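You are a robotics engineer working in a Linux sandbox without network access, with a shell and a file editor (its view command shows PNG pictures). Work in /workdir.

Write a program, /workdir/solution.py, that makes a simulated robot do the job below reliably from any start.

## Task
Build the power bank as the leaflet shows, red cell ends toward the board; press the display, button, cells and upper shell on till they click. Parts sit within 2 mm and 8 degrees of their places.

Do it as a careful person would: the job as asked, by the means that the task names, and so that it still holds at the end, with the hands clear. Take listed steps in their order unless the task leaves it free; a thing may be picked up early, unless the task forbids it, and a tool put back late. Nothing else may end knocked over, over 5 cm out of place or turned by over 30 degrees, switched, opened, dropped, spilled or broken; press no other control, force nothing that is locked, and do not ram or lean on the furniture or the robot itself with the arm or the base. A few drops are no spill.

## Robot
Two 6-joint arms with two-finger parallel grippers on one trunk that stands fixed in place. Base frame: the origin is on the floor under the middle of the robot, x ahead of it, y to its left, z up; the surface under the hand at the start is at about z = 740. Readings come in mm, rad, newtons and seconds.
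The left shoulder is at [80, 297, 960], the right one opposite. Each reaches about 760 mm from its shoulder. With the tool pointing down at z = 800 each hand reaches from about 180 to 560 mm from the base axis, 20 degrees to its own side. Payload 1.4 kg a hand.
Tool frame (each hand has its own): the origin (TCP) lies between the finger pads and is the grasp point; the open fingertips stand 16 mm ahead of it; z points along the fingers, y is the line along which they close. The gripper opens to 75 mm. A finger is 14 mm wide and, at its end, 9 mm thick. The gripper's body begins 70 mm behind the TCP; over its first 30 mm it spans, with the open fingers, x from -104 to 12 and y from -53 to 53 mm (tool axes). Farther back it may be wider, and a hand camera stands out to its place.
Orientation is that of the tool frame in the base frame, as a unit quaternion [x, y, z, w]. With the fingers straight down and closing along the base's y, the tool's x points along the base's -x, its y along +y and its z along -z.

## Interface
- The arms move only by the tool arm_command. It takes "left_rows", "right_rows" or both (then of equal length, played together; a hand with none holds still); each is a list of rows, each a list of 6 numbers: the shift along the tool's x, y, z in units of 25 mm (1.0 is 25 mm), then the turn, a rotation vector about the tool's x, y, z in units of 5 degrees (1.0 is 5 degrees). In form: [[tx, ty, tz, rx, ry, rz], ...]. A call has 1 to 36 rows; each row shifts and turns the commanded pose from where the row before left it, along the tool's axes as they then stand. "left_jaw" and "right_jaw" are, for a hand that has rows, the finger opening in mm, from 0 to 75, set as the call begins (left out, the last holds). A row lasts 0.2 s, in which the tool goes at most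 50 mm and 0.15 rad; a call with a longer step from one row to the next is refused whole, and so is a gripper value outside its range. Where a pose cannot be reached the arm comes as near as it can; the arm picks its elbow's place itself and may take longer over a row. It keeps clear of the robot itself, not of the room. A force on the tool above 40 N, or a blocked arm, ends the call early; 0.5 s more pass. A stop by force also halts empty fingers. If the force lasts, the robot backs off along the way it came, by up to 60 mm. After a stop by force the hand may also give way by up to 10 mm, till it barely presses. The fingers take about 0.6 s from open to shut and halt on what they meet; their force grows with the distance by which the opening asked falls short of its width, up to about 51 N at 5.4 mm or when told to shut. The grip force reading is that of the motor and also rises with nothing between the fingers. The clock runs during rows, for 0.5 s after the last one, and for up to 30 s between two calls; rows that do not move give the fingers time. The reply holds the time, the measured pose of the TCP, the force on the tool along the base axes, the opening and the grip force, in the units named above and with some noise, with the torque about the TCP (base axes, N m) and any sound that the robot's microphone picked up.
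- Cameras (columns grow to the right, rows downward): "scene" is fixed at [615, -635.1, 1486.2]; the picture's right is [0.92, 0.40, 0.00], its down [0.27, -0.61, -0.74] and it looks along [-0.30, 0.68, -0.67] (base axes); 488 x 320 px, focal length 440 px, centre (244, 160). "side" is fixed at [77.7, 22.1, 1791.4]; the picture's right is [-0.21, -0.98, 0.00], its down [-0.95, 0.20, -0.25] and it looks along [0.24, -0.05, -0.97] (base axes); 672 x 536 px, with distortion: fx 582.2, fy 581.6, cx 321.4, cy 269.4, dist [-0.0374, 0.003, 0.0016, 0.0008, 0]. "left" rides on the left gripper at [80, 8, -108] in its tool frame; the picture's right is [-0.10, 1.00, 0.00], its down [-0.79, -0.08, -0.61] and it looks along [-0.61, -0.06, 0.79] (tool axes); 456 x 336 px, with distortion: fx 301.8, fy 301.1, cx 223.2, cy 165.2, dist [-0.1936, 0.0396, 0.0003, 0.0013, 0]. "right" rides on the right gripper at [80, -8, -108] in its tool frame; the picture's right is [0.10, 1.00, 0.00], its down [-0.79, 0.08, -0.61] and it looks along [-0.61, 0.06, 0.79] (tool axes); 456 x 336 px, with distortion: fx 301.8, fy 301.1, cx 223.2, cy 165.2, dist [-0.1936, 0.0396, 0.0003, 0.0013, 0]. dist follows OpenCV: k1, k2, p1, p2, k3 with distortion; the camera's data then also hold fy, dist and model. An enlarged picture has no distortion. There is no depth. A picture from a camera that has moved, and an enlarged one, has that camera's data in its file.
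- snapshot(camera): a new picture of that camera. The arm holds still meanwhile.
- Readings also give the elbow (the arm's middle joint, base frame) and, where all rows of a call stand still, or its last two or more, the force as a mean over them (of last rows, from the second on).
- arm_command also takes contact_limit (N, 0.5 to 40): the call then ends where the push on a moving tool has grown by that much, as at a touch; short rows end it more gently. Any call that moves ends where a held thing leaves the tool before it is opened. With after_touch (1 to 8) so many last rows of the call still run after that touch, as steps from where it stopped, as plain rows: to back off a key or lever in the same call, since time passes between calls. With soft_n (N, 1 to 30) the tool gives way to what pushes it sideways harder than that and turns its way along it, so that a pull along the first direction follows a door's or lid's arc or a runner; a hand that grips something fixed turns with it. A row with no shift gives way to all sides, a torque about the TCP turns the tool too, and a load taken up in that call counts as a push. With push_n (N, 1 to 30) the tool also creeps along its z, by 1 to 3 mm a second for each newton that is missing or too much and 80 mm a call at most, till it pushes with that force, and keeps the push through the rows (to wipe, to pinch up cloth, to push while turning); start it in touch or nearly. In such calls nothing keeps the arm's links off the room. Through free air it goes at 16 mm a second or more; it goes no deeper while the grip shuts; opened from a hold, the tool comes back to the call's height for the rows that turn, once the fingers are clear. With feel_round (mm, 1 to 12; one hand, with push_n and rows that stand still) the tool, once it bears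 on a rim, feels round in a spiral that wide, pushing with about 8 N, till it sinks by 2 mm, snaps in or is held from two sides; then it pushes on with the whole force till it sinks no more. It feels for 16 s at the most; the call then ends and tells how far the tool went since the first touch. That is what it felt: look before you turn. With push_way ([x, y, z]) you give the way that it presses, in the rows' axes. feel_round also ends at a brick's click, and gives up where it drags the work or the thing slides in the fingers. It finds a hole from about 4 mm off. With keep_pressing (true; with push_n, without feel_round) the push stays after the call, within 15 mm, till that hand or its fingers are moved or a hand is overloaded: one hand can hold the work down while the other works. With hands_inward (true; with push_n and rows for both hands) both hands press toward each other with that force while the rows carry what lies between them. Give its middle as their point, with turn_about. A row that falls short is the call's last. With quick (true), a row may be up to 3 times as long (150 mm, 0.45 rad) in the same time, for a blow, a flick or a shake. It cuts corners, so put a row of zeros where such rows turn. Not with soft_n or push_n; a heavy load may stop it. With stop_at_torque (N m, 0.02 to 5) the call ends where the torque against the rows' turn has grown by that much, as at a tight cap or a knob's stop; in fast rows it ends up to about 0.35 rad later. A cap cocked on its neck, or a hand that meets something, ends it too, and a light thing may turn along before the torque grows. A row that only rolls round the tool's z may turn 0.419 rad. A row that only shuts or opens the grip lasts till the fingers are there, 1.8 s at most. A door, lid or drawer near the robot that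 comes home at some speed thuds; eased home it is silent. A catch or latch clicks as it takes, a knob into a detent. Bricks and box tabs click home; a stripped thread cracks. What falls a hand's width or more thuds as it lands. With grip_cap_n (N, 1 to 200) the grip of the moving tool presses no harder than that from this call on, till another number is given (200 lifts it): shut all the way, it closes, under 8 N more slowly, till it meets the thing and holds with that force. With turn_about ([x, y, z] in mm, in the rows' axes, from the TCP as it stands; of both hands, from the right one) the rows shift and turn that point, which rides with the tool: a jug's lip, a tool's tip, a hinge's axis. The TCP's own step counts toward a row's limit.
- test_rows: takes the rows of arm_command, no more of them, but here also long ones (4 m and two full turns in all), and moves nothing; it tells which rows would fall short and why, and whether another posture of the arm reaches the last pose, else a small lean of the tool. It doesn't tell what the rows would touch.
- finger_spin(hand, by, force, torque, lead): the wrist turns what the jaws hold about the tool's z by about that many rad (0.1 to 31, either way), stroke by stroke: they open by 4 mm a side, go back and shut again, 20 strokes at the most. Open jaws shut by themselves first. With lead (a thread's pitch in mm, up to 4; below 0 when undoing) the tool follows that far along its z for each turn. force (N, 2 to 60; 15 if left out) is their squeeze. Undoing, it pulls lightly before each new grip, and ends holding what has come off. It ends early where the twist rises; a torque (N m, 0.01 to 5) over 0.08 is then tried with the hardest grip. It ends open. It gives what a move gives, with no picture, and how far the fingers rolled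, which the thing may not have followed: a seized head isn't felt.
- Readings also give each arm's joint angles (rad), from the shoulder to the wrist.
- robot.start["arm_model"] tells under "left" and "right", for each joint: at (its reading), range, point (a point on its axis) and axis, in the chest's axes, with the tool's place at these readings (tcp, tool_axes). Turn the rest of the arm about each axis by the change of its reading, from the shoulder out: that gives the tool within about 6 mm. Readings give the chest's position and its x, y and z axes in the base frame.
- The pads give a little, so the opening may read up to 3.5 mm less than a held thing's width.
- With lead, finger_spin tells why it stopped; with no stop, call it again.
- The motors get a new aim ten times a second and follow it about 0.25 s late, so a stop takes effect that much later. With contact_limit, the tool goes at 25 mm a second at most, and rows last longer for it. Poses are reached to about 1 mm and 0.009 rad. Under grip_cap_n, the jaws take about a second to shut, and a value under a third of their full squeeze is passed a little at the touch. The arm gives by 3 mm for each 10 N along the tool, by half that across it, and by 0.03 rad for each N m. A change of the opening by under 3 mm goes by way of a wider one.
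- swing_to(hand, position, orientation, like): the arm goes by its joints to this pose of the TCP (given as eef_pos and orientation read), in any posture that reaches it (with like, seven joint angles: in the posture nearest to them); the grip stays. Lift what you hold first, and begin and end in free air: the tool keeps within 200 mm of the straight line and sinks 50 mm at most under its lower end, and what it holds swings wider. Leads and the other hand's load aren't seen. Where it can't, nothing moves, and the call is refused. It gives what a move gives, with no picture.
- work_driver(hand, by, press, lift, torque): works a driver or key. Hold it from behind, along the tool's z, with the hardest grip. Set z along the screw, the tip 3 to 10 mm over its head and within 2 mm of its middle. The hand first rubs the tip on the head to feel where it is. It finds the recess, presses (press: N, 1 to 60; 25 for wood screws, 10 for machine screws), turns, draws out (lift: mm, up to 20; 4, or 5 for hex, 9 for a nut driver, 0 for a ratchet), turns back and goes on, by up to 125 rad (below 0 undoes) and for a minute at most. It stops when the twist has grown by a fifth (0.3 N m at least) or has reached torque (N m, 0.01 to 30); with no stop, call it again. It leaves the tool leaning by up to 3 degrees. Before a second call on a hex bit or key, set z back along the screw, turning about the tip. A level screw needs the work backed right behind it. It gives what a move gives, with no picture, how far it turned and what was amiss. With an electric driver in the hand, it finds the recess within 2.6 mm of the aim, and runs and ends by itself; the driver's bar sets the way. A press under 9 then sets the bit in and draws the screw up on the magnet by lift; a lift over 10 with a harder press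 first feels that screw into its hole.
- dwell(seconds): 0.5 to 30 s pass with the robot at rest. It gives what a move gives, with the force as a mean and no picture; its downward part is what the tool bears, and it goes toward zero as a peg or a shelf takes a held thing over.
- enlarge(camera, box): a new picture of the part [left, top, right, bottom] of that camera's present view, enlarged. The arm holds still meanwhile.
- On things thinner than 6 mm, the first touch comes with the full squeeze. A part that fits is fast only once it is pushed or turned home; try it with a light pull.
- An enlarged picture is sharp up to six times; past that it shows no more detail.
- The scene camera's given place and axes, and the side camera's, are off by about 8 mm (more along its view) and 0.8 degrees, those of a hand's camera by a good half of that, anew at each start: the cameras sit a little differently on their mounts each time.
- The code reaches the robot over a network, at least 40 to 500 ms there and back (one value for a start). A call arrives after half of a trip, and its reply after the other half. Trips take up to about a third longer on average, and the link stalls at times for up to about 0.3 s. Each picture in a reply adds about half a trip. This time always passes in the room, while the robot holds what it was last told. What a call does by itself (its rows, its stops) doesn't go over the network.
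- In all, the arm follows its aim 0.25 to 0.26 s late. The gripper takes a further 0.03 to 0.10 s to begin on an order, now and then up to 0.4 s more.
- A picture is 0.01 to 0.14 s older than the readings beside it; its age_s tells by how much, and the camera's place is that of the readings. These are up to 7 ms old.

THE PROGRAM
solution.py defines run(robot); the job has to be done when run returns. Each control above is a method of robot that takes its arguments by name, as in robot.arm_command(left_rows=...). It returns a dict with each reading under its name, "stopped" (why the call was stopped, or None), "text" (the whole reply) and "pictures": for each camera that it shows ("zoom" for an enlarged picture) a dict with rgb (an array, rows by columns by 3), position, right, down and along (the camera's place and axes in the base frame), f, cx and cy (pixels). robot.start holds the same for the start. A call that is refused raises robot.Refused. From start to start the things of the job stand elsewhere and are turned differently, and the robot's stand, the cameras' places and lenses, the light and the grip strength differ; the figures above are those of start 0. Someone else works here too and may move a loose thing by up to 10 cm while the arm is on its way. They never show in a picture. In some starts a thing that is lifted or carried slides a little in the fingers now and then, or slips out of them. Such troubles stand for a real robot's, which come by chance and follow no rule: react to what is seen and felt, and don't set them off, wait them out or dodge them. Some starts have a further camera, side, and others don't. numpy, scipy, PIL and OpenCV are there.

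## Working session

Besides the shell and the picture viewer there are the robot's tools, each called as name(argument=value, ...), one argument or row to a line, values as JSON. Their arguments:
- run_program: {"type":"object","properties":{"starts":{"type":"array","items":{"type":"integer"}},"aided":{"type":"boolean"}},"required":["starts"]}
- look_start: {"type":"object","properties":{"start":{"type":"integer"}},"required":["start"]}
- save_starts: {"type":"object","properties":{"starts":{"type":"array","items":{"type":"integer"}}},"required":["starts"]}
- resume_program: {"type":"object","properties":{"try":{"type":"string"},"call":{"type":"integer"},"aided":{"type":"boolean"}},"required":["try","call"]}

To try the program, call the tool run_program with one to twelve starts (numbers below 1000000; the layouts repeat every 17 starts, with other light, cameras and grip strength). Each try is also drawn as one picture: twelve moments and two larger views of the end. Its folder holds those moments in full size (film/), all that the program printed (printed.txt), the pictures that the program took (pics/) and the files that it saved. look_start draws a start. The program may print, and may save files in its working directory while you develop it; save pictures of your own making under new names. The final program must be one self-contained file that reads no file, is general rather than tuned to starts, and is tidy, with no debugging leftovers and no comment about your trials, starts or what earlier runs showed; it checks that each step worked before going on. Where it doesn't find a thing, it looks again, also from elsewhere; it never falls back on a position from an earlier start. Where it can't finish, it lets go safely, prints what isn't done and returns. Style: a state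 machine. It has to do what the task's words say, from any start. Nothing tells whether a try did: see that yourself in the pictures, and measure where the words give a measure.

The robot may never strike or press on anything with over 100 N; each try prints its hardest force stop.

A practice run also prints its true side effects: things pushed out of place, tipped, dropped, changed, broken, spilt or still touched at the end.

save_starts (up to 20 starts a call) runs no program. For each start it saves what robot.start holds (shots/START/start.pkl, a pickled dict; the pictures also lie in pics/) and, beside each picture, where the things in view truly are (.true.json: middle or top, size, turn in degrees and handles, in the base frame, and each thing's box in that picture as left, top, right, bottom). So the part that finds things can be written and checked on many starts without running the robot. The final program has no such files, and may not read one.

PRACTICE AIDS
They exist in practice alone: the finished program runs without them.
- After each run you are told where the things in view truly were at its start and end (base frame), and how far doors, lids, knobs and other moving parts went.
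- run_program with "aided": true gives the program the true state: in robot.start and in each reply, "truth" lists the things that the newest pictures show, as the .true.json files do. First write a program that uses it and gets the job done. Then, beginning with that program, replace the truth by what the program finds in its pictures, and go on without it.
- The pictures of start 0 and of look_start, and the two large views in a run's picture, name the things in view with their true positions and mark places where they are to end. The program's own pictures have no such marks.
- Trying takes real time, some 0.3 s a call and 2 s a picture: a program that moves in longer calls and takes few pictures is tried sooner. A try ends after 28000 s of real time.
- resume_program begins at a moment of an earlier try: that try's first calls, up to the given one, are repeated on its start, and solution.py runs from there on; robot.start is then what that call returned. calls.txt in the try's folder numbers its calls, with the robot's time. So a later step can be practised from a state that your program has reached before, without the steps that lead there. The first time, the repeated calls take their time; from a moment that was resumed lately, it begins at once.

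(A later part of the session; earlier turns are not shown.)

```bash
cd /workdir; cat src/80_plan.py src/70_room.py
```

```text
# ---------------------------------------------------------------------------
# Planning: which hand takes a part how, and whether it must be set down on the way
# ---------------------------------------------------------------------------

# With the fingertips on the bench, the heels touch it at one lean and the camera at another; each lies so far from them.
HEEL_LEAN, HEEL_REACH, CAMERA_LEAN, CAMERA_REACH = 22 * DEG, 54.0, 50 * DEG, 150.0
CARRY_HEIGHT = BENCH_TOP + 45
HOME = np.array([300.0, 0.0])
AWKWARD, FAIR, HOPELESS = 8.0, 15.0, 100.0


def workable(poses, width, floor):
    """Hand poses with their fingertips kept off the floor and their lean limited to suit, and what that costs."""
    lean = np.arctan2(-poses[:, 2, 0], -poses[:, 2, 2])
    slant = np.abs(poses[:, 2, 1])
    height = poses[:, 2, :3] @ FINGERTIP + poses[:, 2, 3] - slant * (width / 2 + FINGER_THICKNESS + 3) - floor - 0.8
    corner = FINGER_WIDTH / 2 * np.abs(np.sin(lean.clip(-HEEL_LEAN - 0.07, CAMERA_LEAN + 0.04)))
    room = np.clip(height, corner, 14)
    excess = lean - np.clip(lean, -HEEL_LEAN - room / HEEL_REACH, CAMERA_LEAN + room / CAMERA_REACH)
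    upright = np.tile(np.eye(4), (len(poses), 1, 1))
    upright[:, :3, :3] = Rotation.from_rotvec(np.outer(excess, Y)).as_matrix()
    poses = poses @ shift(*FINGERTIP) @ upright @ shift(*-FINGERTIP)
    rise = np.clip(corner - height, 0, None)
    poses[:, 2, 3] += rise
    fine = (np.abs(excess) < 13 * DEG) & (slant < 0.4) & (rise < corner + 2.5 * np.cos(lean))
    return poses, np.where(fine, rise / 6 + 3 * np.abs(excess), np.inf)


def rough_grasps(thing, arm):
    """Grasps for where the arm can only just reach. They are not square to the part, which turns as the fingers shut.

    The fingertips should go some way past its widest place, or it may be squeezed out ahead of them. Where they
    cannot, a long, thin part can still be caught by its nearest corner.
    """
    T, points = thing.pose(), thing.points()
    bearing, tall = heading(thing.middle() - SHOULDER * (1, arm.sign, 1)), np.ptp(points[:, 2])
    depths, grasps = (6, 9, 13, 20) + (0,) * (thing.kind.spin is None), []
    for yaw, lean, depth in itertools.product(np.arange(-36, 37, 6), np.array([30, 42, 50, 55]) * DEG, depths):
        frame = turn(Z, bearing + yaw * DEG)
        x, y, z = apply(inv(frame), points).T
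        across = (y.min() + y.max()) / 2
        widest = x[np.abs(y - across) > np.ptp(y) / 2 - 0.3].min()
        front = min(widest + depth, x.mean() + 12) if depth else x.min() + 9
        height = max(min(8 + 4 * (lean > CAMERA_LEAN + 0.05), 0.7 * tall), FINGER_WIDTH / 2 * math.sin(lean) + 1)
        corner = min((tall - 2 - height) / math.sin(lean), FINGER_WIDTH / 2) * math.cos(lean)
        G = inv(T) @ frame @ hand_pose((front - corner, across, z.min() + height), 0, lean) @ shift(*-FINGERTIP)
        skew = math.acos(min(np.abs(G[:3, 1]).max(), 1))
        risk = 500 / depth ** 2 if depth else 30 - min(np.ptp(y) / 4, x.mean() - x.min())
        grasps.append(Grasp(G, np.ptp(y), False, 5 * skew + risk + max(np.ptp(y) - 60, 0) / 2, True))
    return grasps


@dataclass
class Move:
    thing: Thing
    arm: Arm
    grasp: Grasp
    origin: np.ndarray      # the part's pose where it is taken, turned in the way that goes with the grasp
    direct: bool            # whether it goes into the shell without being set down
    cost: float
    hover: float = 0.0      # how far over the grasp the hand lines up
    width: float = 0.0      # the opening at which the fingers took hold


class Planner:
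    def __init__(self, world, room):
        self.world, self.room = world, room
        self.failures = []      # arms, poses in which they did not get on, and how much that tells against like poses

    def clearance(self, *without):
        return Clearance(self.room, [thing for thing in self.world.things if thing.known and thing not in without
                                     and thing.carrier not in (*without, *self.world.arms)])

    def hand_costs(self, clearance, arm, poses, width):
        """The cost of hand poses, which is the higher the more they are like those that have failed."""
        costs = 1 + clearance.cost(arm, poses, width)
        for T, price in ((T, price) for by, T, price in self.failures if by is arm):
            near = np.linalg.norm(poses[:, :2, 3] - T[:2, 3], axis=1) < 20
            costs += price * near * np.exp(7 * ((poses[:, :3, :3] * T[:3, :3]).sum((1, 2)) - 3))
        return costs

    def grasp_costs(self, clearance, kind, grasps, rests):
        """For each pose of a part at rest, each arm and each grasp: the cost of that hand pose."""
        floors = np.array([apply(T, kind.shape.points)[:, 2].min() for T in rests])
        costs = np.full((len(rests), 2, len(grasps)), np.inf)
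        for number, grasp in enumerate(grasps):
            poses, cost = workable(rests @ grasp.G, grasp.width, floors)
            some = np.flatnonzero(np.isfinite(cost))
            for side, arm in enumerate(self.world.arms if len(some) else ()):
                costs[some, side, number] = (cost[some] + grasp.cost * (not grasp.fits)
                                             + self.hand_costs(clearance, arm, poses[some], grasp.width))
        return costs

    def seat_costs(self, clearance, grasps, seats):
        """As grasp_costs, for putting a part into its seat."""
        costs = np.full((len(seats), 2, len(grasps)), np.inf)
        for number, grasp in enumerate(grasps):
            for side, arm in enumerate(self.world.arms if grasp.fits else ()):
                costs[:, side, number] = grasp.cost + self.hand_costs(clearance, arm, seats @ grasp.G, grasp.width)
        return costs

    def resting_places(self, clearance, kind, faces):
        """Poses in which a part could be set down on bare bench, at places spread about the middle."""
        taken = np.float32(~self.room.bench | (clearance.wide > BENCH_TOP))
        crowded = np.float32(cv2.dilate(clearance.tops, disc(36)) > 0)
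        half = math.ceil(kind.shape.reach / GRID) + 1
        places = []
        for face, yaw in itertools.product(faces, np.arange(0, 360, 15 if kind.shape.reach > 50 else 30)):
            T = kind.resting(face, (0, 0, 0), yaw * DEG)
            foot = np.zeros((2 * half + 1,) * 2, np.float32)
            cv2.fillConvexPoly(foot, np.int32(np.rint(outline_of(apply(T, kind.shape.points))[:, ::-1] / GRID)) + half, 1)
            free = (cv2.filter2D(taken, -1, foot) < 0.5) & (MAP_CELLS[..., 0] > 220)
            fits, crowding = MAP_CELLS[free], cv2.filter2D(crowded, -1, foot / foot.sum())[free]
            for wish in itertools.product((290, 370, 440), (-200, -70, 70, 200)) if len(fits) else ():
                places.append(shift(*fits[(np.linalg.norm(fits - wish, axis=1) + 200 * crowding).argmin()], BENCH_TOP) @ T)
        return np.unique(np.reshape(places, (-1, 4, 4)), axis=0)

    def can_seat(self, arm, hand, width):
        """Whether an arm can take this pose over the shell."""
        loads = self.world.riders(arm)
        return self.clearance(self.world.shell, *loads).cost(arm, hand[None], width)[0] < HOPELESS / 2

    def shell_costs(self, poses, steps):
        """For poses of the lower shell: the cost of the hardest of these steps."""
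        clearance = Clearance(self.room, [])
        return np.max([self.seat_costs(clearance, kind.grasps, poses @ seat).min((1, 2)) for kind, seat in steps], 0)

    def plan(self, things, steps):
        """The first move on the cheapest way to bring one of these parts into its seat; it may be to move another away.

        For the lower shell: to a place at which all the steps can be done.
        """
        kind, grasps = things[0].kind, things[0].kind.grasps
        move = self.cheapest(things, steps, grasps)
        for thing in things if move.cost > FAIR and kind.shape.reach < 50 else ():
            rough = [grasp for arm in self.world.arms for grasp in rough_grasps(thing, arm)]
            costs = self.grasp_costs(self.clearance(thing), kind, rough, thing.pose()[None]).min((0, 1))
            more = kind.grasps + [rough[k] for k in np.argsort(costs)[:8]]
            if (other := self.cheapest([thing], steps, more)).cost <= move.cost:
                move, grasps = other, more
        return move if move.cost < FAIR else self.make_room(move, steps, grasps)

    def make_room(self, move, steps, grasps):
        """The move that takes away a part which is in the way of this move, or else this move."""
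        def pick_cost(*without):
            return self.grasp_costs(self.clearance(thing, *without), thing.kind, grasps, origins).min()

        thing = move.thing
        origins = thing.pose() @ np.array(thing.kind.turns)
        near = [other for other in self.world.riders(None)
                if other is not thing and distance(other.pose(), thing.pose()) < 200 and not self.world.lying_on(other)]
        other = min(near, key=pick_cost, default=thing)
        if pick_cost(other) < pick_cost() - 8:
            return min(move, self.removal(other, steps), key=lambda move: move.cost)
        return move

    def removal(self, thing, steps):
        """The move that sets a part down elsewhere, till its turn comes."""
        return self.cheapest([thing], steps, thing.kind.grasps, False)

    def ways(self, things, steps, grasps):
        """For a part that is held, by each arm and in each grasp: the costs of seating it at once, and of going on by
        way of each of some resting places; and those places."""
        kind, shell = things[0].kind, self.world.shell
        upright = all(kind.face_down(thing.pose()) is kind.faces[0] for thing in things)
        clearance = self.clearance(*things[:1] if len(things) == 1 else ())
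        places = self.resting_places(clearance, kind, kind.faces[:1] if upright else kind.faces)
        costs = self.grasp_costs(clearance, kind, grasps, places) + 1
        if kind is LOWER:
            finish, resting = np.full(costs.shape[1:], np.inf), 5 * self.shell_costs(places, steps)
        else:
            seat = shell.pose() @ next(seat for fitted, seat in steps if fitted is kind)
            finish = self.seat_costs(self.clearance(shell, *things), grasps, seat[None])[0]
            resting = np.full(len(places), np.inf)
        for _ in range(4):
            held = np.minimum(finish, (costs + resting[:, None, None]).min(0, initial=np.inf))
            resting = np.minimum(resting, (costs + held).min((1, 2)))
        return finish, costs + resting[:, None, None], places

    def cheapest(self, things, steps, grasps, due=True):
        finish, onward, _ = self.ways(things, steps, grasps)
        finish = np.where(due, finish, np.inf)
        held, moves = np.minimum(finish, onward.min(0, initial=np.inf)), []
        for thing in things:
            origins = thing.pose() @ np.array(thing.kind.turns)
            total = held + self.grasp_costs(self.clearance(thing), thing.kind, grasps, origins)
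            alike, side, number = np.unravel_index(total.argmin(), total.shape)
            moves.append(Move(thing, self.world.arms[side], grasps[number], origins[alike],
                              bool(finish[side, number] <= held[side, number] < np.inf), total.min()))
        return min(moves, key=lambda move: move.cost)

    def place_for(self, move, steps):
        """Where best to set down the part that is held; where it came from, if nothing else will do."""
        thing = move.thing
        present = Grasp(inv(thing.node.value), move.width, False, HOPELESS)
        _, onward, places = self.ways([thing], steps, thing.kind.grasps + [present])
        costs = onward[:, self.world.arms.index(move.arm), -1]
        return places[costs.argmin()] if np.isfinite(costs).any() else move.origin

    def view_of(self, point):
        """An arm, and a pose from which its camera shows all about a point, clear of the fingers."""
        clearance, views = self.clearance(), []
        for arm in self.world.arms:
            target = apply(arm.mount.value, (0, -60, 340))
            turns = [hand_pose((0, 0, 0), yaw * DEG, lean * DEG) for yaw in range(-90, 91, 15) for lean in range(-30, 31, 10)]
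            poses = np.array([shift(*point) @ T @ shift(*-target) for T in turns])
            steepness = poses[:, 2, :3] @ unit(target - arm.mount.value[:3, 3])
            costs = self.hand_costs(clearance, arm, poses, OPEN) + 8 * steepness + poses[:, 0, 0] + 10 * bool(self.world.riders(arm))
            views.append((costs.min(), arm.side, arm, poses[costs.argmin()]))
        return min(views)[2:]

    def routes(self, arm, goal):
        """Ways from where a hand is to a goal, the best first: up, across by the joints, and down; some of them bowed."""
        start, clearance = arm.pose(), self.clearance()
        load = np.vstack([OPEN_FINGERS, *(apply(thing.node.value, thing.kind.shape.corners)
                                          for thing in self.world.riders(arm))])
        first, last = joints_for(start, arm.sign), joints_for(goal, arm.sign)
        shares = np.linspace(0, 1, 2 + int(np.abs((last - first) * (18, 14, 12, 10, 9, 9)).max()))
        level = np.array([tool_at(first + share * (last - first), arm.sign) for share in shares])
        lowest = (level[:, 2, :3] @ np.vstack([load, CAMERA_POINTS, BODY_POINTS]).T).min(1)
        level[:, 2, 3] = np.maximum(start[2, 3] + shares * (goal[2, 3] - start[2, 3]), CARRY_HEIGHT - lowest)
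        bow = np.sqrt(np.sin(math.pi * shares).clip(0))
        homeward = HOME - level[:, :2, 3]
        homeward /= np.maximum(np.linalg.norm(homeward, axis=1, keepdims=True), 100)
        routes = []
        for pull, lift in itertools.product((0, 50, 110), (0, 60)):
            path = level.copy()
            path[:, :3, 3] += bow[:, None] * np.c_[pull * homeward, np.full(len(path), lift)]
            cost = clearance.body_cost(path, load) + np.minimum(arm.reach_cost(path), 3)
            routes.append((cost.max() + cost.mean() + (pull + lift) / 100, len(routes), path))
        for _, _, path in sorted(routes):
            yield [T for A, B in zip([start, *path], [*path, goal]) for T in between(A, B)]


# ---------------------------------------------------------------------------
# The room about the hands: a map of heights
# ---------------------------------------------------------------------------

GRID = 2.0
HOVER = 7.0     # how far the hand keeps over what it is not to touch
MAP_X, MAP_Y = np.arange(0, 900, GRID), np.arange(-640, 640, GRID)
MAP_CELLS = np.stack(np.meshgrid(MAP_X, MAP_Y, indexing="ij"), -1)
BEAM_FRONT, BEAM_TOP, TRUNK_FRONT, COLUMN_RADIUS, COLUMN_TOP = 175.0, 880.0, 70.0, 90.0, 1050.0


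def cells_of(points):
    rows = np.clip(((points[..., 0] - MAP_X[0]) / GRID + 0.5).astype(np.int32), 0, len(MAP_X) - 1)
    return rows, np.clip(((points[..., 1] - MAP_Y[0]) / GRID + 0.5).astype(np.int32), 0, len(MAP_Y) - 1)


def disc(radius):
    return cv2.getStructuringElement(cv2.MORPH_ELLIPSE, (2 * round(radius / GRID) + 1,) * 2)


def largest_outline(mask):
    """The convex outline of the largest patch in a mask."""
    outlines = cv2.findContours(mask, cv2.RETR_EXTERNAL, cv2.CHAIN_APPROX_SIMPLE)[0]
    return cv2.convexHull(max(outlines, key=cv2.contourArea, default=np.zeros((1, 1, 2), np.int32)))


def finger_points(width):
    """Points on both fingers' faces, close together at the tips."""
    points = []
    for z in (16, 12, 8, 3, -5, -24, -52):
        back = np.interp(z, (-52, HEEL[2], 3, 13), (-66, HEEL[0], -16, -FINGER_WIDTH / 2))
        thick = np.interp(z, (-66, -14), (31, FINGER_THICKNESS))
        for x in np.linspace(back, FINGER_WIDTH / 2, 4 if z > 0 else 8):
            points += [(x, sign * (width / 2 + y), z) for sign in (1, -1) for y in (0, thick)]
    return np.array(points)


BODY_POINTS = np.array([(x, y, z) for z in (-70, -100, -170) for x in np.linspace(-104, 12, 6)
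                        for y in np.linspace(-53, 53, 5) if z == -70 or x in (-104, 12) or abs(y) == 53])
OPEN_FINGERS = np.vstack([box(0, both(FINGER_WIDTH / 2), both(25), FINGERTIP[2:])[1], box(0, (-66, 7), both(56), (-52,))[1]])
CAMERA_POINTS = np.vstack([apply(camera_mount(sign), box(0, both(13), both(13), (-24, 1))[1]) for sign in (1, -1)])


class Room:
    """Where the hand cameras have seen bare bench or mat. All else behind it or beyond its far edges counts as tall."""

    def __init__(self):
        self.views, self.drawn = [], False
        self.bench, self.beneath = np.zeros((2, *MAP_CELLS.shape[:2]), bool)
        self.ground = np.full(MAP_CELLS.shape[:2], BENCH_TOP, np.float32)
        self.mat = np.zeros_like(self.ground)
        self.inside = np.full(MAP_CELLS.shape[:2], -100, np.float32)

    def add(self, arm, picture):
        """Keeps a picture, with the readings from which its camera's pose follows."""
        label = np.select([picture.covered(hand_shapes(arm), 9), picture.suits(BENCH) > 0.1, picture.suits(MAT) > 0.1], [0, 1, 2])
        self.views.append((arm, arm.joints, picture, np.uint8(label)))

    def draw(self, things):
        """Draws the map anew. What lies under these things counts as bench."""
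        self.beneath |= Clearance(self, things).wide > BENCH_TOP + MAT_THICKNESS
        cells = np.dstack([MAP_CELLS, np.full(MAP_CELLS.shape[:2], BENCH_TOP)])
        seen = np.zeros((3, *MAP_CELLS.shape[:2]), bool)
        for arm, joints, picture, label in self.views:
            picture.eye = arm.pose_at(joints) @ arm.mount.value
            found = cv2.remap(label, np.float32(picture.project(cells)), None, cv2.INTER_NEAREST)
            seen |= found == np.arange(3)[:, None, None]
        bench, mat = (cv2.morphologyEx(np.uint8(mask), cv2.MORPH_OPEN, disc(8)) for mask in seen[1:])
        mat = cv2.fillConvexPoly(np.zeros_like(mat), largest_outline(cv2.morphologyEx(mat, cv2.MORPH_CLOSE, disc(16))), 1)
        free = cv2.morphologyEx(bench | mat, cv2.MORPH_CLOSE, disc(44))
        under = self.beneath & cv2.fillConvexPoly(np.zeros_like(free), largest_outline(free), 1)
        bench, free = bench | under, free | under
        behind = free[cells_of(MAP_CELLS * np.linspace(0.3, 1, 40)[:, None, None, None])].any(0)
        corners = MAP_CELLS[tuple(cv2.approxPolyDP(largest_outline(free), 3, True)[:, 0].T[::-1])]
        for a, b in zip(corners, np.roll(corners, 1, 0)):
            outward = np.array([b[1] - a[1], a[0] - b[0]])
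            outward *= np.sign(outward @ (a - corners.mean(0)))
            if np.linalg.norm(outward) > 80 and outward @ a > 0:
                behind |= MAP_CELLS @ outward > a @ outward
        tall = cv2.morphologyEx(np.uint8(behind & (free == 0)), cv2.MORPH_OPEN, disc(16))
        self.inside = GRID * (cv2.distanceTransform(tall, cv2.DIST_L2, 5) - cv2.distanceTransform(1 - tall, cv2.DIST_L2, 5))
        self.drawn = True
        self.bench = (cv2.erode(bench, disc(8)) > 0) & (cv2.dilate(mat, disc(8)) == 0) & (cv2.erode(free, disc(24)) > 0)
        self.ground = np.float32(BENCH_TOP + MAT_THICKNESS * cv2.erode(mat, disc(6)))
        self.mat = np.float32((BENCH_TOP + MAT_THICKNESS) * cv2.dilate(mat, disc(4)))


class Clearance:
    """Rates hand poses against the room and some things in it."""

    def __init__(self, room, things):
        self.room = room
        tops, solids = np.zeros_like(room.ground), []
        for thing in things:
            T = thing.pose()
            solids += [apply(T, points) for _, points in thing.kind.solids]
        for points in sorted(solids, key=lambda points: points[:, 2].max()):
            cv2.fillConvexPoly(tops, cv2.convexHull(np.stack(cells_of(points)[::-1], -1)), points[:, 2].max())
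        self.tops, self.near, self.about = tops, cv2.dilate(tops, disc(2)), cv2.dilate(tops, disc(8))
        self.wide = np.maximum(cv2.dilate(tops, disc(12)) + HOVER, room.ground)

    def body_cost(self, poses, load=OPEN_FINGERS):
        """The cost of how near the gripper's body, its camera and a load come to the bench, the robot and tall things.

        Tall things may lean back, as a card that stands there does, so a high point may reach over them at a price.
        """
        points = np.vstack([CAMERA_POINTS, BODY_POINTS, load]) @ poses[:, :3, :3].transpose(0, 2, 1) + poses[:, None, :3, 3]
        where, height = cells_of(points), points[..., 2] - BENCH_TOP
        inside = self.room.inside[where]
        low = (points[..., 2] - self.wide[where])[:, :points.shape[1] - len(load)].min(1)
        fouls = np.maximum((inside - 0.33 * height + 8).max(1), 1 - low)
        x, y, z = np.moveaxis(points, -1, 0)
        column = np.maximum(COLUMN_RADIUS - np.hypot(x - SHOULDER[0], np.abs(y) - SHOULDER[1]), TRUNK_FRONT - x)
        robot = np.maximum(np.minimum(BEAM_FRONT - x, BEAM_TOP - z), np.minimum(column, COLUMN_TOP - z)).max(1)
        fouls = np.maximum(fouls, robot)
        return (np.where(fouls > 0, 50 + fouls, 0) + np.clip(inside.max(1) + 25, 0, None) / 15
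                + np.clip(3 - low / 4, 0, 3) + np.clip(4 + robot / 5, 0, 4))

    def finger_cost(self, poses, width):
        """The cost of how near the fingers come to other things while they open from this width."""
        cost = 0.0
        for play, tops, margin, price in ((5, self.tops, 2, 8.0), (9, self.tops, 2, 3.0), (9, self.near, 2, 3.0),
                                          (16, self.about, 2, 0.5), (12, self.room.mat, -0.5, 2.0)):
            points = finger_points(min(width + play, OPEN)) @ poses[:, :3, :3].transpose(0, 2, 1) + poses[:, None, :3, 3]
            cost = cost + price * (points[..., 2] < tops[cells_of(points)] + margin).sum(1) ** 0.25
        return cost

    def play(self, T, width):
        """How much wider than a part the fingers can be on their way down to it."""
        for play, tops in ((18, self.about), (13, self.about), (9, self.near)):
            points = apply(T, np.vstack([finger_points(width + more) for more in (6, play + 2)]))
            if (points[:, 2] > tops[cells_of(points)] + 2).all():
                return play
        return 6

    def lift(self, T, width):
        """How far a hand has to rise from a pose to hover over all things, with its fingers at any opening up to this."""
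        points = apply(T, np.vstack([finger_points(opening) for opening in np.linspace(0, min(width, OPEN), 4)]))
        return float((self.wide[cells_of(points)] - points[:, 2]).max())

    def cost(self, arm, poses, width):
        cost = arm.reach_cost(poses) + 2 * (1 + poses[:, 2, 2])
        cost += arm.reach_cost(shift(z=20) @ poses) + np.minimum(arm.reach_cost(shift(z=50) @ poses), 3)
        some = np.flatnonzero(np.isfinite(cost))
        for part in np.array_split(some, 1 + len(some) // 2000):
            cost[part] += self.body_cost(poses[part]) + self.finger_cost(poses[part], width)
        return cost
```

```bash
cd /workdir; cat src/50_arm.py src/10_geom.py
```

```text
# ---------------------------------------------------------------------------
# The arms. Joints: azimuth, shoulder, elbow, wrist pitch, wrist tilt, roll
# ---------------------------------------------------------------------------

SHOULDER = np.array([60.0, 300.0, 960.0])
SHOULDER_OUT, UPPER_ARM, FOREARM, FOREARM_BEND, WRIST_LINK = 20.0, 264.0, 252.2, 0.2402, 74.0
WRIST_IN_TOOL = np.array([-44.05, 0.0, -166.3])
JOINT_LOW = np.array([-2.4, -1.45, 0.55, -1.45, -1.4, -1.95])
JOINT_HIGH = np.array([2.4, 1.95, 2.95, 1.45, 1.4, 1.95])
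USUAL_PLACE = (400.0, 300.0, 760.0)
EASY_ELBOW = 1.15     # an arm that is stretched farther is hard to steer
JOINT_DRAG = np.array([0, 0.013, 0.010, 0.010, 0, 0])
DITHER = np.array([0.02, 0, 0, 0, 0.035, 0.04])
PLAY = np.array([1.2, 1.2, 1.2, 0.005, 0.005, 0.005])
MOST_TRIM = np.array([10, 10, 14, 0.05, 0.05, 0.05])
SETTLE_DROP = 25.0
CLEAR_HEIGHT = 870.0
OPEN = 75.0


def hand_pose(position, yaw=0.0, lean=0.0):
    """Fingers down and the camera toward the robot; a lean above zero points the fingers away from the camera."""
    return pose(position) @ turn(Z, yaw) @ turn(Y, math.pi - lean)


def tool_at(joints, sign):
    azimuth, shoulder, elbow, wrist, tilt, roll = joints.tolist()
    fore, pitch = shoulder + elbow - FOREARM_BEND, shoulder + elbow + wrist
    out = SHOULDER_OUT + UPPER_ARM * math.sin(shoulder) + FOREARM * math.sin(fore) + WRIST_LINK * math.sin(pitch)
    up = UPPER_ARM * math.cos(shoulder) + FOREARM * math.cos(fore) + WRIST_LINK * math.cos(pitch)
    axes = rot((0, 0, azimuth)) @ rot((0, pitch, 0)) @ rot((tilt, 0, 0)) @ rot((0, 0, roll))
    centre = SHOULDER * (1, sign, 1) + (out * math.cos(azimuth), out * math.sin(azimuth), up)
    return pose(centre - axes @ WRIST_IN_TOOL, axes)


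def joints_for(T, sign, least_elbow=FOREARM_BEND):
    """The joints that bring the tool to a pose, or as near as the stretched arm comes; for one pose or many."""
    x, z = T[..., :3, 0], T[..., :3, 2]
    centre = T[..., :3, 3] + T[..., :3, :3] @ WRIST_IN_TOOL - SHOULDER * (1, sign, 1)
    azimuth = np.arctan2(centre[..., 1], centre[..., 0])
    c, s = np.cos(azimuth), np.sin(azimuth)
    pitch = np.arctan2(z[..., 0] * c + z[..., 1] * s, z[..., 2]) % (2 * math.pi)
    tilt = np.arcsin(np.clip(z[..., 0] * s - z[..., 1] * c, -1, 1))
    out = np.hypot(centre[..., 0], centre[..., 1]) - SHOULDER_OUT - WRIST_LINK * np.sin(pitch)
    up = centre[..., 2] - WRIST_LINK * np.cos(pitch)
    bend = np.arccos(np.clip((out ** 2 + up ** 2 - UPPER_ARM ** 2 - FOREARM ** 2) / (2 * UPPER_ARM * FOREARM), -1, 1))
    bend = np.maximum(bend, least_elbow - FOREARM_BEND)
    shoulder = np.arctan2(out, up) - np.arctan2(FOREARM * np.sin(bend), UPPER_ARM + FOREARM * np.cos(bend))
    elbow = bend + FOREARM_BEND
    unrolled = np.stack([np.cos(pitch) * c, np.cos(pitch) * s, -np.sin(pitch)], -1)
    roll = np.arctan2((np.cross(unrolled, x) * z).sum(-1), (unrolled * x).sum(-1))
    return np.stack([azimuth, shoulder, elbow, pitch - shoulder - elbow, tilt, roll], -1)


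def camera_mount(sign):
    position = np.array([80.0, 8.0 * sign, -108.0])
    along = unit(-4 * Z - position)
    right = unit(np.cross(along, Z))
    return pose(position, np.c_[right, np.cross(along, right), along])


def between(A, B, step=30.0, angle=0.12):
    """Poses on the straight way from A to B, B included."""
    way, swing = B[:3, 3] - A[:3, 3], rotvec(inv(A) @ B)
    count = max(1, math.ceil(max(np.linalg.norm(way) / step, np.linalg.norm(swing) / angle)))
    return [pose(A[:3, 3] + way * k / count, A[:3, :3] @ rot(swing * k / count)) for k in range(1, count + 1)]


class Blocked(Exception):
    """A move was stopped on its way."""


class Arm:
    """One arm with its hand camera. Its methods take true poses; `command` is what the robot has been told."""

    def __init__(self, robot, belief, side):
        self.robot, self.belief, self.side = robot, belief, side
        self.sign = 1 if side == "left" else -1
        self.lens = robot.start["pictures"][side]
        self.size = np.array(np.shape(self.lens["rgb"])[1::-1])
        self.offsets = belief.add(np.zeros(6), [0.015, 0.018, 0.02, 0.05, 0.035, 0.045])
        self.sag = belief.add(np.zeros(4), [0.015, 0.02, 0.02, 0.025])
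        # In front of the shoulder the tool is about where it is read, whatever the joints' offsets: the stand makes up for them.
        usual = joints_for(hand_pose(USUAL_PLACE), 1)
        self.stand = belief.add(-2 * Z, [2.5, 2.5, 4])
        belief.assign(self.stand, lambda: self.stand.value + (tool_at(usual, 1) - tool_at(usual + self.offsets.value, 1))[:3, 3])
        self.play = belief.add(np.eye(4), PLAY)
        self.mount = belief.add(camera_mount(self.sign), [3.5, 3.5, 5, 0.005, 0.005, 0.005])
        self.balance = self.joints = self.angles = None
        self.trim = np.zeros(6)
        self.clicked = self.knows_fingers = False
        self.take(robot.start)
        self.command = tool_at(self.joints, self.sign)

    def take(self, reply):
        """Takes in a reply's readings. The farther the arm has gone, the less holds of what was known of its play."""
        self.angles = a = [float(angle) for angle in reply[self.side + "_joint angles"]]
        joints = np.array([-self.sign * a[0], a[1], a[3], a[4], self.sign * (math.pi / 2 - a[5]), -self.sign * a[6]])
        if self.joints is not None:
            keep = math.exp(-np.linalg.norm((joints - self.joints) * (4, 4, 3, 2, 2, 1)))
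            self.play.value = untwist(keep * twist(self.play.value))
            self.belief.loosen(self.play, PLAY * math.sqrt(1.08 - keep ** 2), keep)
        self.joints, self.width, self.push = joints, reply[self.side + "_width"], reply[self.side + "_force"][2]
        self.listen(reply)

    def listen(self, reply):
        heard = " ".join(line for line in reply["text"].splitlines() if line.startswith("heard"))
        self.clicked |= "snap" in heard or "click" in heard

    def bend(self, joints):
        """By how much the true joints differ from their readings."""
        _, shoulder, elbow, wrist, tilt, _ = joints.tolist()
        hand = 0.5 * math.sin(shoulder + elbow + wrist)
        fore = hand + 0.85 * math.sin(shoulder + elbow - FOREARM_BEND) - 0.7
        levers = np.array([fore + 0.9 * math.sin(shoulder) - 0.5, fore, hand, 0.3 * math.sin(tilt)])
        return self.offsets.value + np.r_[0, self.sag.value * levers, 0]

    def pose_at(self, joints):
        """The tool's true pose at these readings, but for the play."""
        return pose(self.stand.value) @ tool_at(joints + self.bend(joints), self.sign)

    def true_joints(self, poses):
        return joints_for(pose(-self.stand.value) @ poses, self.sign)

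    def pose(self):
        return self.pose_at(self.joints) @ self.play.value

    def eye(self):
        return self.pose() @ self.mount.value

    def reach_cost(self, poses):
        """Low where the arm has room to move about these poses, endless where it cannot take them."""
        joints = self.true_joints(poses)
        readings = joints - self.offsets.value
        spare = np.minimum(readings - JOINT_LOW, JOINT_HIGH - readings).min(-1)
        possible = (spare > 0) & (joints[..., 2] > JOINT_LOW[2]) & (poses[..., 1, 3] * self.sign > -140)
        stretch = np.clip((EASY_ELBOW - readings[..., 2]) / 0.16, 0, None)
        return np.where(possible, np.clip(1 - spare / 0.2, 0, 1) ** 2 + stretch ** 2, np.inf)

    def reading_for(self, T, sinking=0):
        """The read pose for a true one, with what friction takes while the tool sinks (1), rises (-1) or rests (0)."""
        joints = self.true_joints(T)
        drag = JOINT_DRAG * np.tanh((self.true_joints(shift(z=-1) @ T) - joints) / 4e-4)
        return tool_at(joints - self.bend(joints) + sinking * drag, self.sign)

    def aim(self, T, sinking=0, lead=None):
        """The command for a true pose."""
        lead = self.trim if lead is None else lead
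        command = shift(*lead[:3]) @ self.reading_for(T, sinking) @ pose(rotation=rot(lead[3:]))
        low, high = JOINT_LOW - 0.04, JOINT_HIGH + 0.04
        return tool_at(np.clip(joints_for(command, self.sign, low[2]), low, high), self.sign)

    def gets_to(self, T):
        """Whether the joints' limits let the tool come within a little of a true pose."""
        return distance(self.pose_at(joints_for(self.aim(T, 0, np.zeros(6)), self.sign)), T) < 2.5

    def lead(self):
        """How far the command lies ahead of the tool: a shift along the base's axes and a turn about the tool's."""
        read = self.reading_for(self.pose())
        return np.r_[self.command[:3, 3] - read[:3, 3], rotvec(inv(read) @ self.command)]

    def retrim(self, gain=1.0):
        """After settling, learns how far the command has to lie from where the tool is to be."""
        self.trim = np.clip(self.trim + gain * (self.lead() - self.trim), -MOST_TRIM, MOST_TRIM)

    def rows(self, commands):
        steps = [twist(inv(A) @ B) for A, B in zip([self.command, *commands], commands)]
        return {self.side + "_rows": (steps / np.repeat([25, 5 * DEG], 3)).tolist()}

    def can_follow(self, commands, onward=None):
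        """Asks whether these commands are in reach and, with a pose to go on to, the way there and the swaying on it."""
        some = commands[::-1 - len(commands) // 30][::-1]
        for T in () if onward is None else (some[-1], self.aim(onward)):
            some += [tool_at(joints_for(T, self.sign) + sway * DITHER, self.sign) for sway in (-1, 1)]
        return "every row is in reach" in self.robot.test_rows(**self.rows(some))["text"]

    def send(self, commands, **options):
        steps = []
        for T in commands:
            steps += between(steps[-1] if steps else self.command, T, 40, 0.145)
        for first in range(0, len(steps), 36):
            some = steps[first:first + 36]
            reply = self.robot.arm_command(**self.rows(some), **options)
            self.command = some[-1]
            self.take(reply)
            if reply["stopped"] or "out of reach" in reply["text"]:
                raise Blocked(f"the {self.side} arm was stopped: {reply['stopped'] or 'out of reach'}")

    def swing(self, T):
        """Goes to a pose in free air by the joints. The command, which drifts with the rows, is then known exactly again."""
        command = self.aim(T)
        self.take(self.robot.swing_to(hand=self.side, like=self.angles, position=command[:3, 3].tolist(),
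                                      orientation=Rotation.from_matrix(command[:3, :3]).as_quat().tolist()))
        self.command = command

    def back_off(self):
        """After a stop, at which the robot has changed its command: gets clear and finds the command again."""
        outward = unit((self.pose()[:3, 3] - SHOULDER * (1, self.sign, 1)) * (1, 1, 0))
        rise = np.clip(CLEAR_HEIGHT - self.pose()[2, 3], 0, 60)
        for way in (rise * Z, 30 * (X + Z), 30 * (outward + Z), 30 * (Z - outward), 40 * X):
            self.command = tool_at(self.joints, self.sign)
            with contextlib.suppress(Blocked):
                self.send([shift(*way * share) @ self.command for share in (0.1, 0.3, 0.6, 1, 1)])
            with contextlib.suppress(self.robot.Refused):
                return self.swing(self.pose())

    def settle(self, T):
        """Comes down onto a pose, swaying less and less, so that friction leaves the arm alike each time.

        Like all fine moves, it ends with the strain taken off the joints, which would else creep on.
        """
        rests = 1 - np.arange(25) / 24
        sinking = [joints_for(self.aim(shift(z=SETTLE_DROP * rest) @ T, 1), self.sign) for rest in rests]
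        sways = [tool_at(joints + DITHER * rests[k] * (-1) ** (k // 2), self.sign) for k, joints in enumerate(sinking)]
        self.send(sways + 2 * sways[-1:] + [self.aim(T)])

    def move_by(self, way, step=2.5):
        """Goes on in a straight line from a settled pose."""
        here, lead = self.pose(), self.lead()
        goal = pose(way) @ here
        path = [self.aim(T, -unit(way)[2], lead) for T in [here] + between(here, goal, step)]
        self.send(path + 2 * path[-1:] + [self.aim(goal, 0, lead)])

    def lower_to(self, height):
        """Goes down till the tool is at this height or something holds it back; gives the mm that are left."""
        top, sent = self.pose()[2, 3], 0.0
        friction = max(np.linalg.norm(self.pose()[:2, 3] - SHOULDER[:2] * (1, self.sign)) / 50, 8)
        while (left := self.pose()[2, 3] - height) > 0.8 and sent - (top - height - left) < friction:
            step = left - 2 if left > 6 else max(left, 1.5)
            self.move_by(-step * Z)
            sent += step
        return left

    def lift_to(self, height):
        """Goes straight up till the tool is at least at this height."""
        for _ in range(3):
            if (left := height - self.pose()[2, 3]) > 0:
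                self.move_by((left + 6) * Z, 4)

    def press(self, force, lowest):
        """Pushes down till a click is heard, the force is reached or the tool has sunk too far; then eases off."""
        lead = self.lead()
        command = self.aim(self.pose(), 1, lead)
        for depth in np.arange(3, 3 * force, 3):
            if self.clicked or self.push > force or self.pose()[2, 3] < lowest:
                break
            self.send([shift(z=-depth) @ command] * 2)
        self.send(between(self.command, self.aim(self.pose(), 0, lead), 8))

    def jaws(self, width, force=200):
        self.send([self.command], **{self.side + "_jaw": float(np.clip(width, 0, OPEN))}, grip_cap_n=force)

    def pixels(self, points):
        """Where points lie in the camera's own, distorted view, in shares of its width and height."""
        local = apply(inv(self.eye()), points)
        flat = np.clip(local[:, :2] / np.maximum(local[:, 2:], 20), -1, 1)
        square = (flat ** 2).sum(1, keepdims=True)
        k1, k2 = self.lens.get("dist", np.zeros(2))[:2]
        return ((self.lens["cx"], self.lens["cy"]) + self.lens["f"] * flat * (1 + k1 * square + k2 * square ** 2)) / self.size

    def picture(self, points=None, margin=0.0):
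        """A new picture, enlarged so far that it just shows these points and so many mm about them."""
        middle, share = np.full(2, 0.5), 1.0
        if points is not None:
            pad = margin * self.lens["f"] / max(np.median(apply(inv(self.eye()), points)[:, 2]), 20) / self.size
            low, high = np.clip(self.pixels(points).min(0) - pad, 0, 1), np.clip(self.pixels(points).max(0) + pad, 0, 1)
            share = max((high - low).max(), 0.2)
            middle = np.clip((low + high) / 2, share / 2, 1 - share / 2)
        frame = np.rint(np.r_[(middle - share / 2) * self.size, (middle + share / 2) * self.size]).astype(int)
        reply = self.robot.enlarge(camera=self.side, box=frame.tolist())
        self.listen(reply)
        data = reply["pictures"]["zoom"]
        if self.balance is None:
            self.balance = bench_tone(data["rgb"])
        return Picture(data, USUAL_BENCH_TONE if self.balance is None else self.balance, self.eye())


import contextlib
import itertools
import math
from collections import Counter
from dataclasses import dataclass, replace

import cv2
import numpy as np
from scipy.linalg import block_diag
from scipy.spatial import ConvexHull
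from scipy.spatial.transform import Rotation

# ---------------------------------------------------------------------------
# Poses: 4 x 4 matrices, in mm and rad
# ---------------------------------------------------------------------------

X, Y, Z = np.eye(3)
SAME = np.eye(4)
DEG = math.pi / 180


def rot(vector):
    return cv2.Rodrigues(np.asarray(vector, float))[0]


def rotvec(matrix):
    (xx, xy, xz), (yx, yy, yz), (zx, zy, zz) = matrix[:3, :3].tolist()
    axis, cosine = (zy - yz, xz - zx, yx - xy), xx + yy + zz - 1
    if cosine < -1.8:
        return Rotation.from_matrix(matrix[:3, :3]).as_rotvec()
    sine = math.hypot(*axis) + 1e-300
    return np.array(axis) * (math.atan2(sine, cosine) / sine)


def pose(position=(0, 0, 0), rotation=np.eye(3)):
    T = SAME.copy()
    T[:3, :3] = rotation
    T[:3, 3] = position
    return T


def shift(x=0.0, y=0.0, z=0.0):
    return pose((x, y, z))


def turn(axis, angle):
    return pose(rotation=rot(np.asarray(axis, float) * angle))


def about(point, axis, angle):
    return pose(point) @ turn(axis, angle) @ pose(-point)


def inv(T):
    return pose(-T[:3, :3].T @ T[:3, 3], T[:3, :3].T)


def apply(T, points):
    return np.asarray(points, float) @ T[:3, :3].T + T[:3, 3]


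def twist(T):
    """A pose as six numbers: its shift and its rotation vector."""
    return np.concatenate([T[:3, 3], rotvec(T)])


def untwist(six):
    return pose(six[:3], rot(six[3:]))


def unit(vector):
    return np.asarray(vector, float) / np.linalg.norm(vector)


def wrap(angle):
    return (angle + math.pi) % (2 * math.pi) - math.pi


def heading(vector):
    return math.atan2(vector[1], vector[0])


def angle_between(a, b):
    return math.acos(np.clip(unit(a) @ unit(b), -1, 1))


def rotation_onto(a, b):
    """The least rotation that takes direction a to direction b."""
    axis = np.cross(a, b)
    size = np.linalg.norm(axis)
    return rot(axis / size * angle_between(a, b)) if size > 1e-9 else np.eye(3)


def distance(A, B):
    return float(np.linalg.norm(A[:3, 3] - B[:3, 3]))


def outline_of(points, count=1):
    """So many points on each side of the outline that these points have from above."""
    hull = cv2.convexHull(np.float32(points[:, :2]))[:, 0]
    return np.linspace(hull, np.roll(hull, 1, 0), count).reshape(-1, 2)
```

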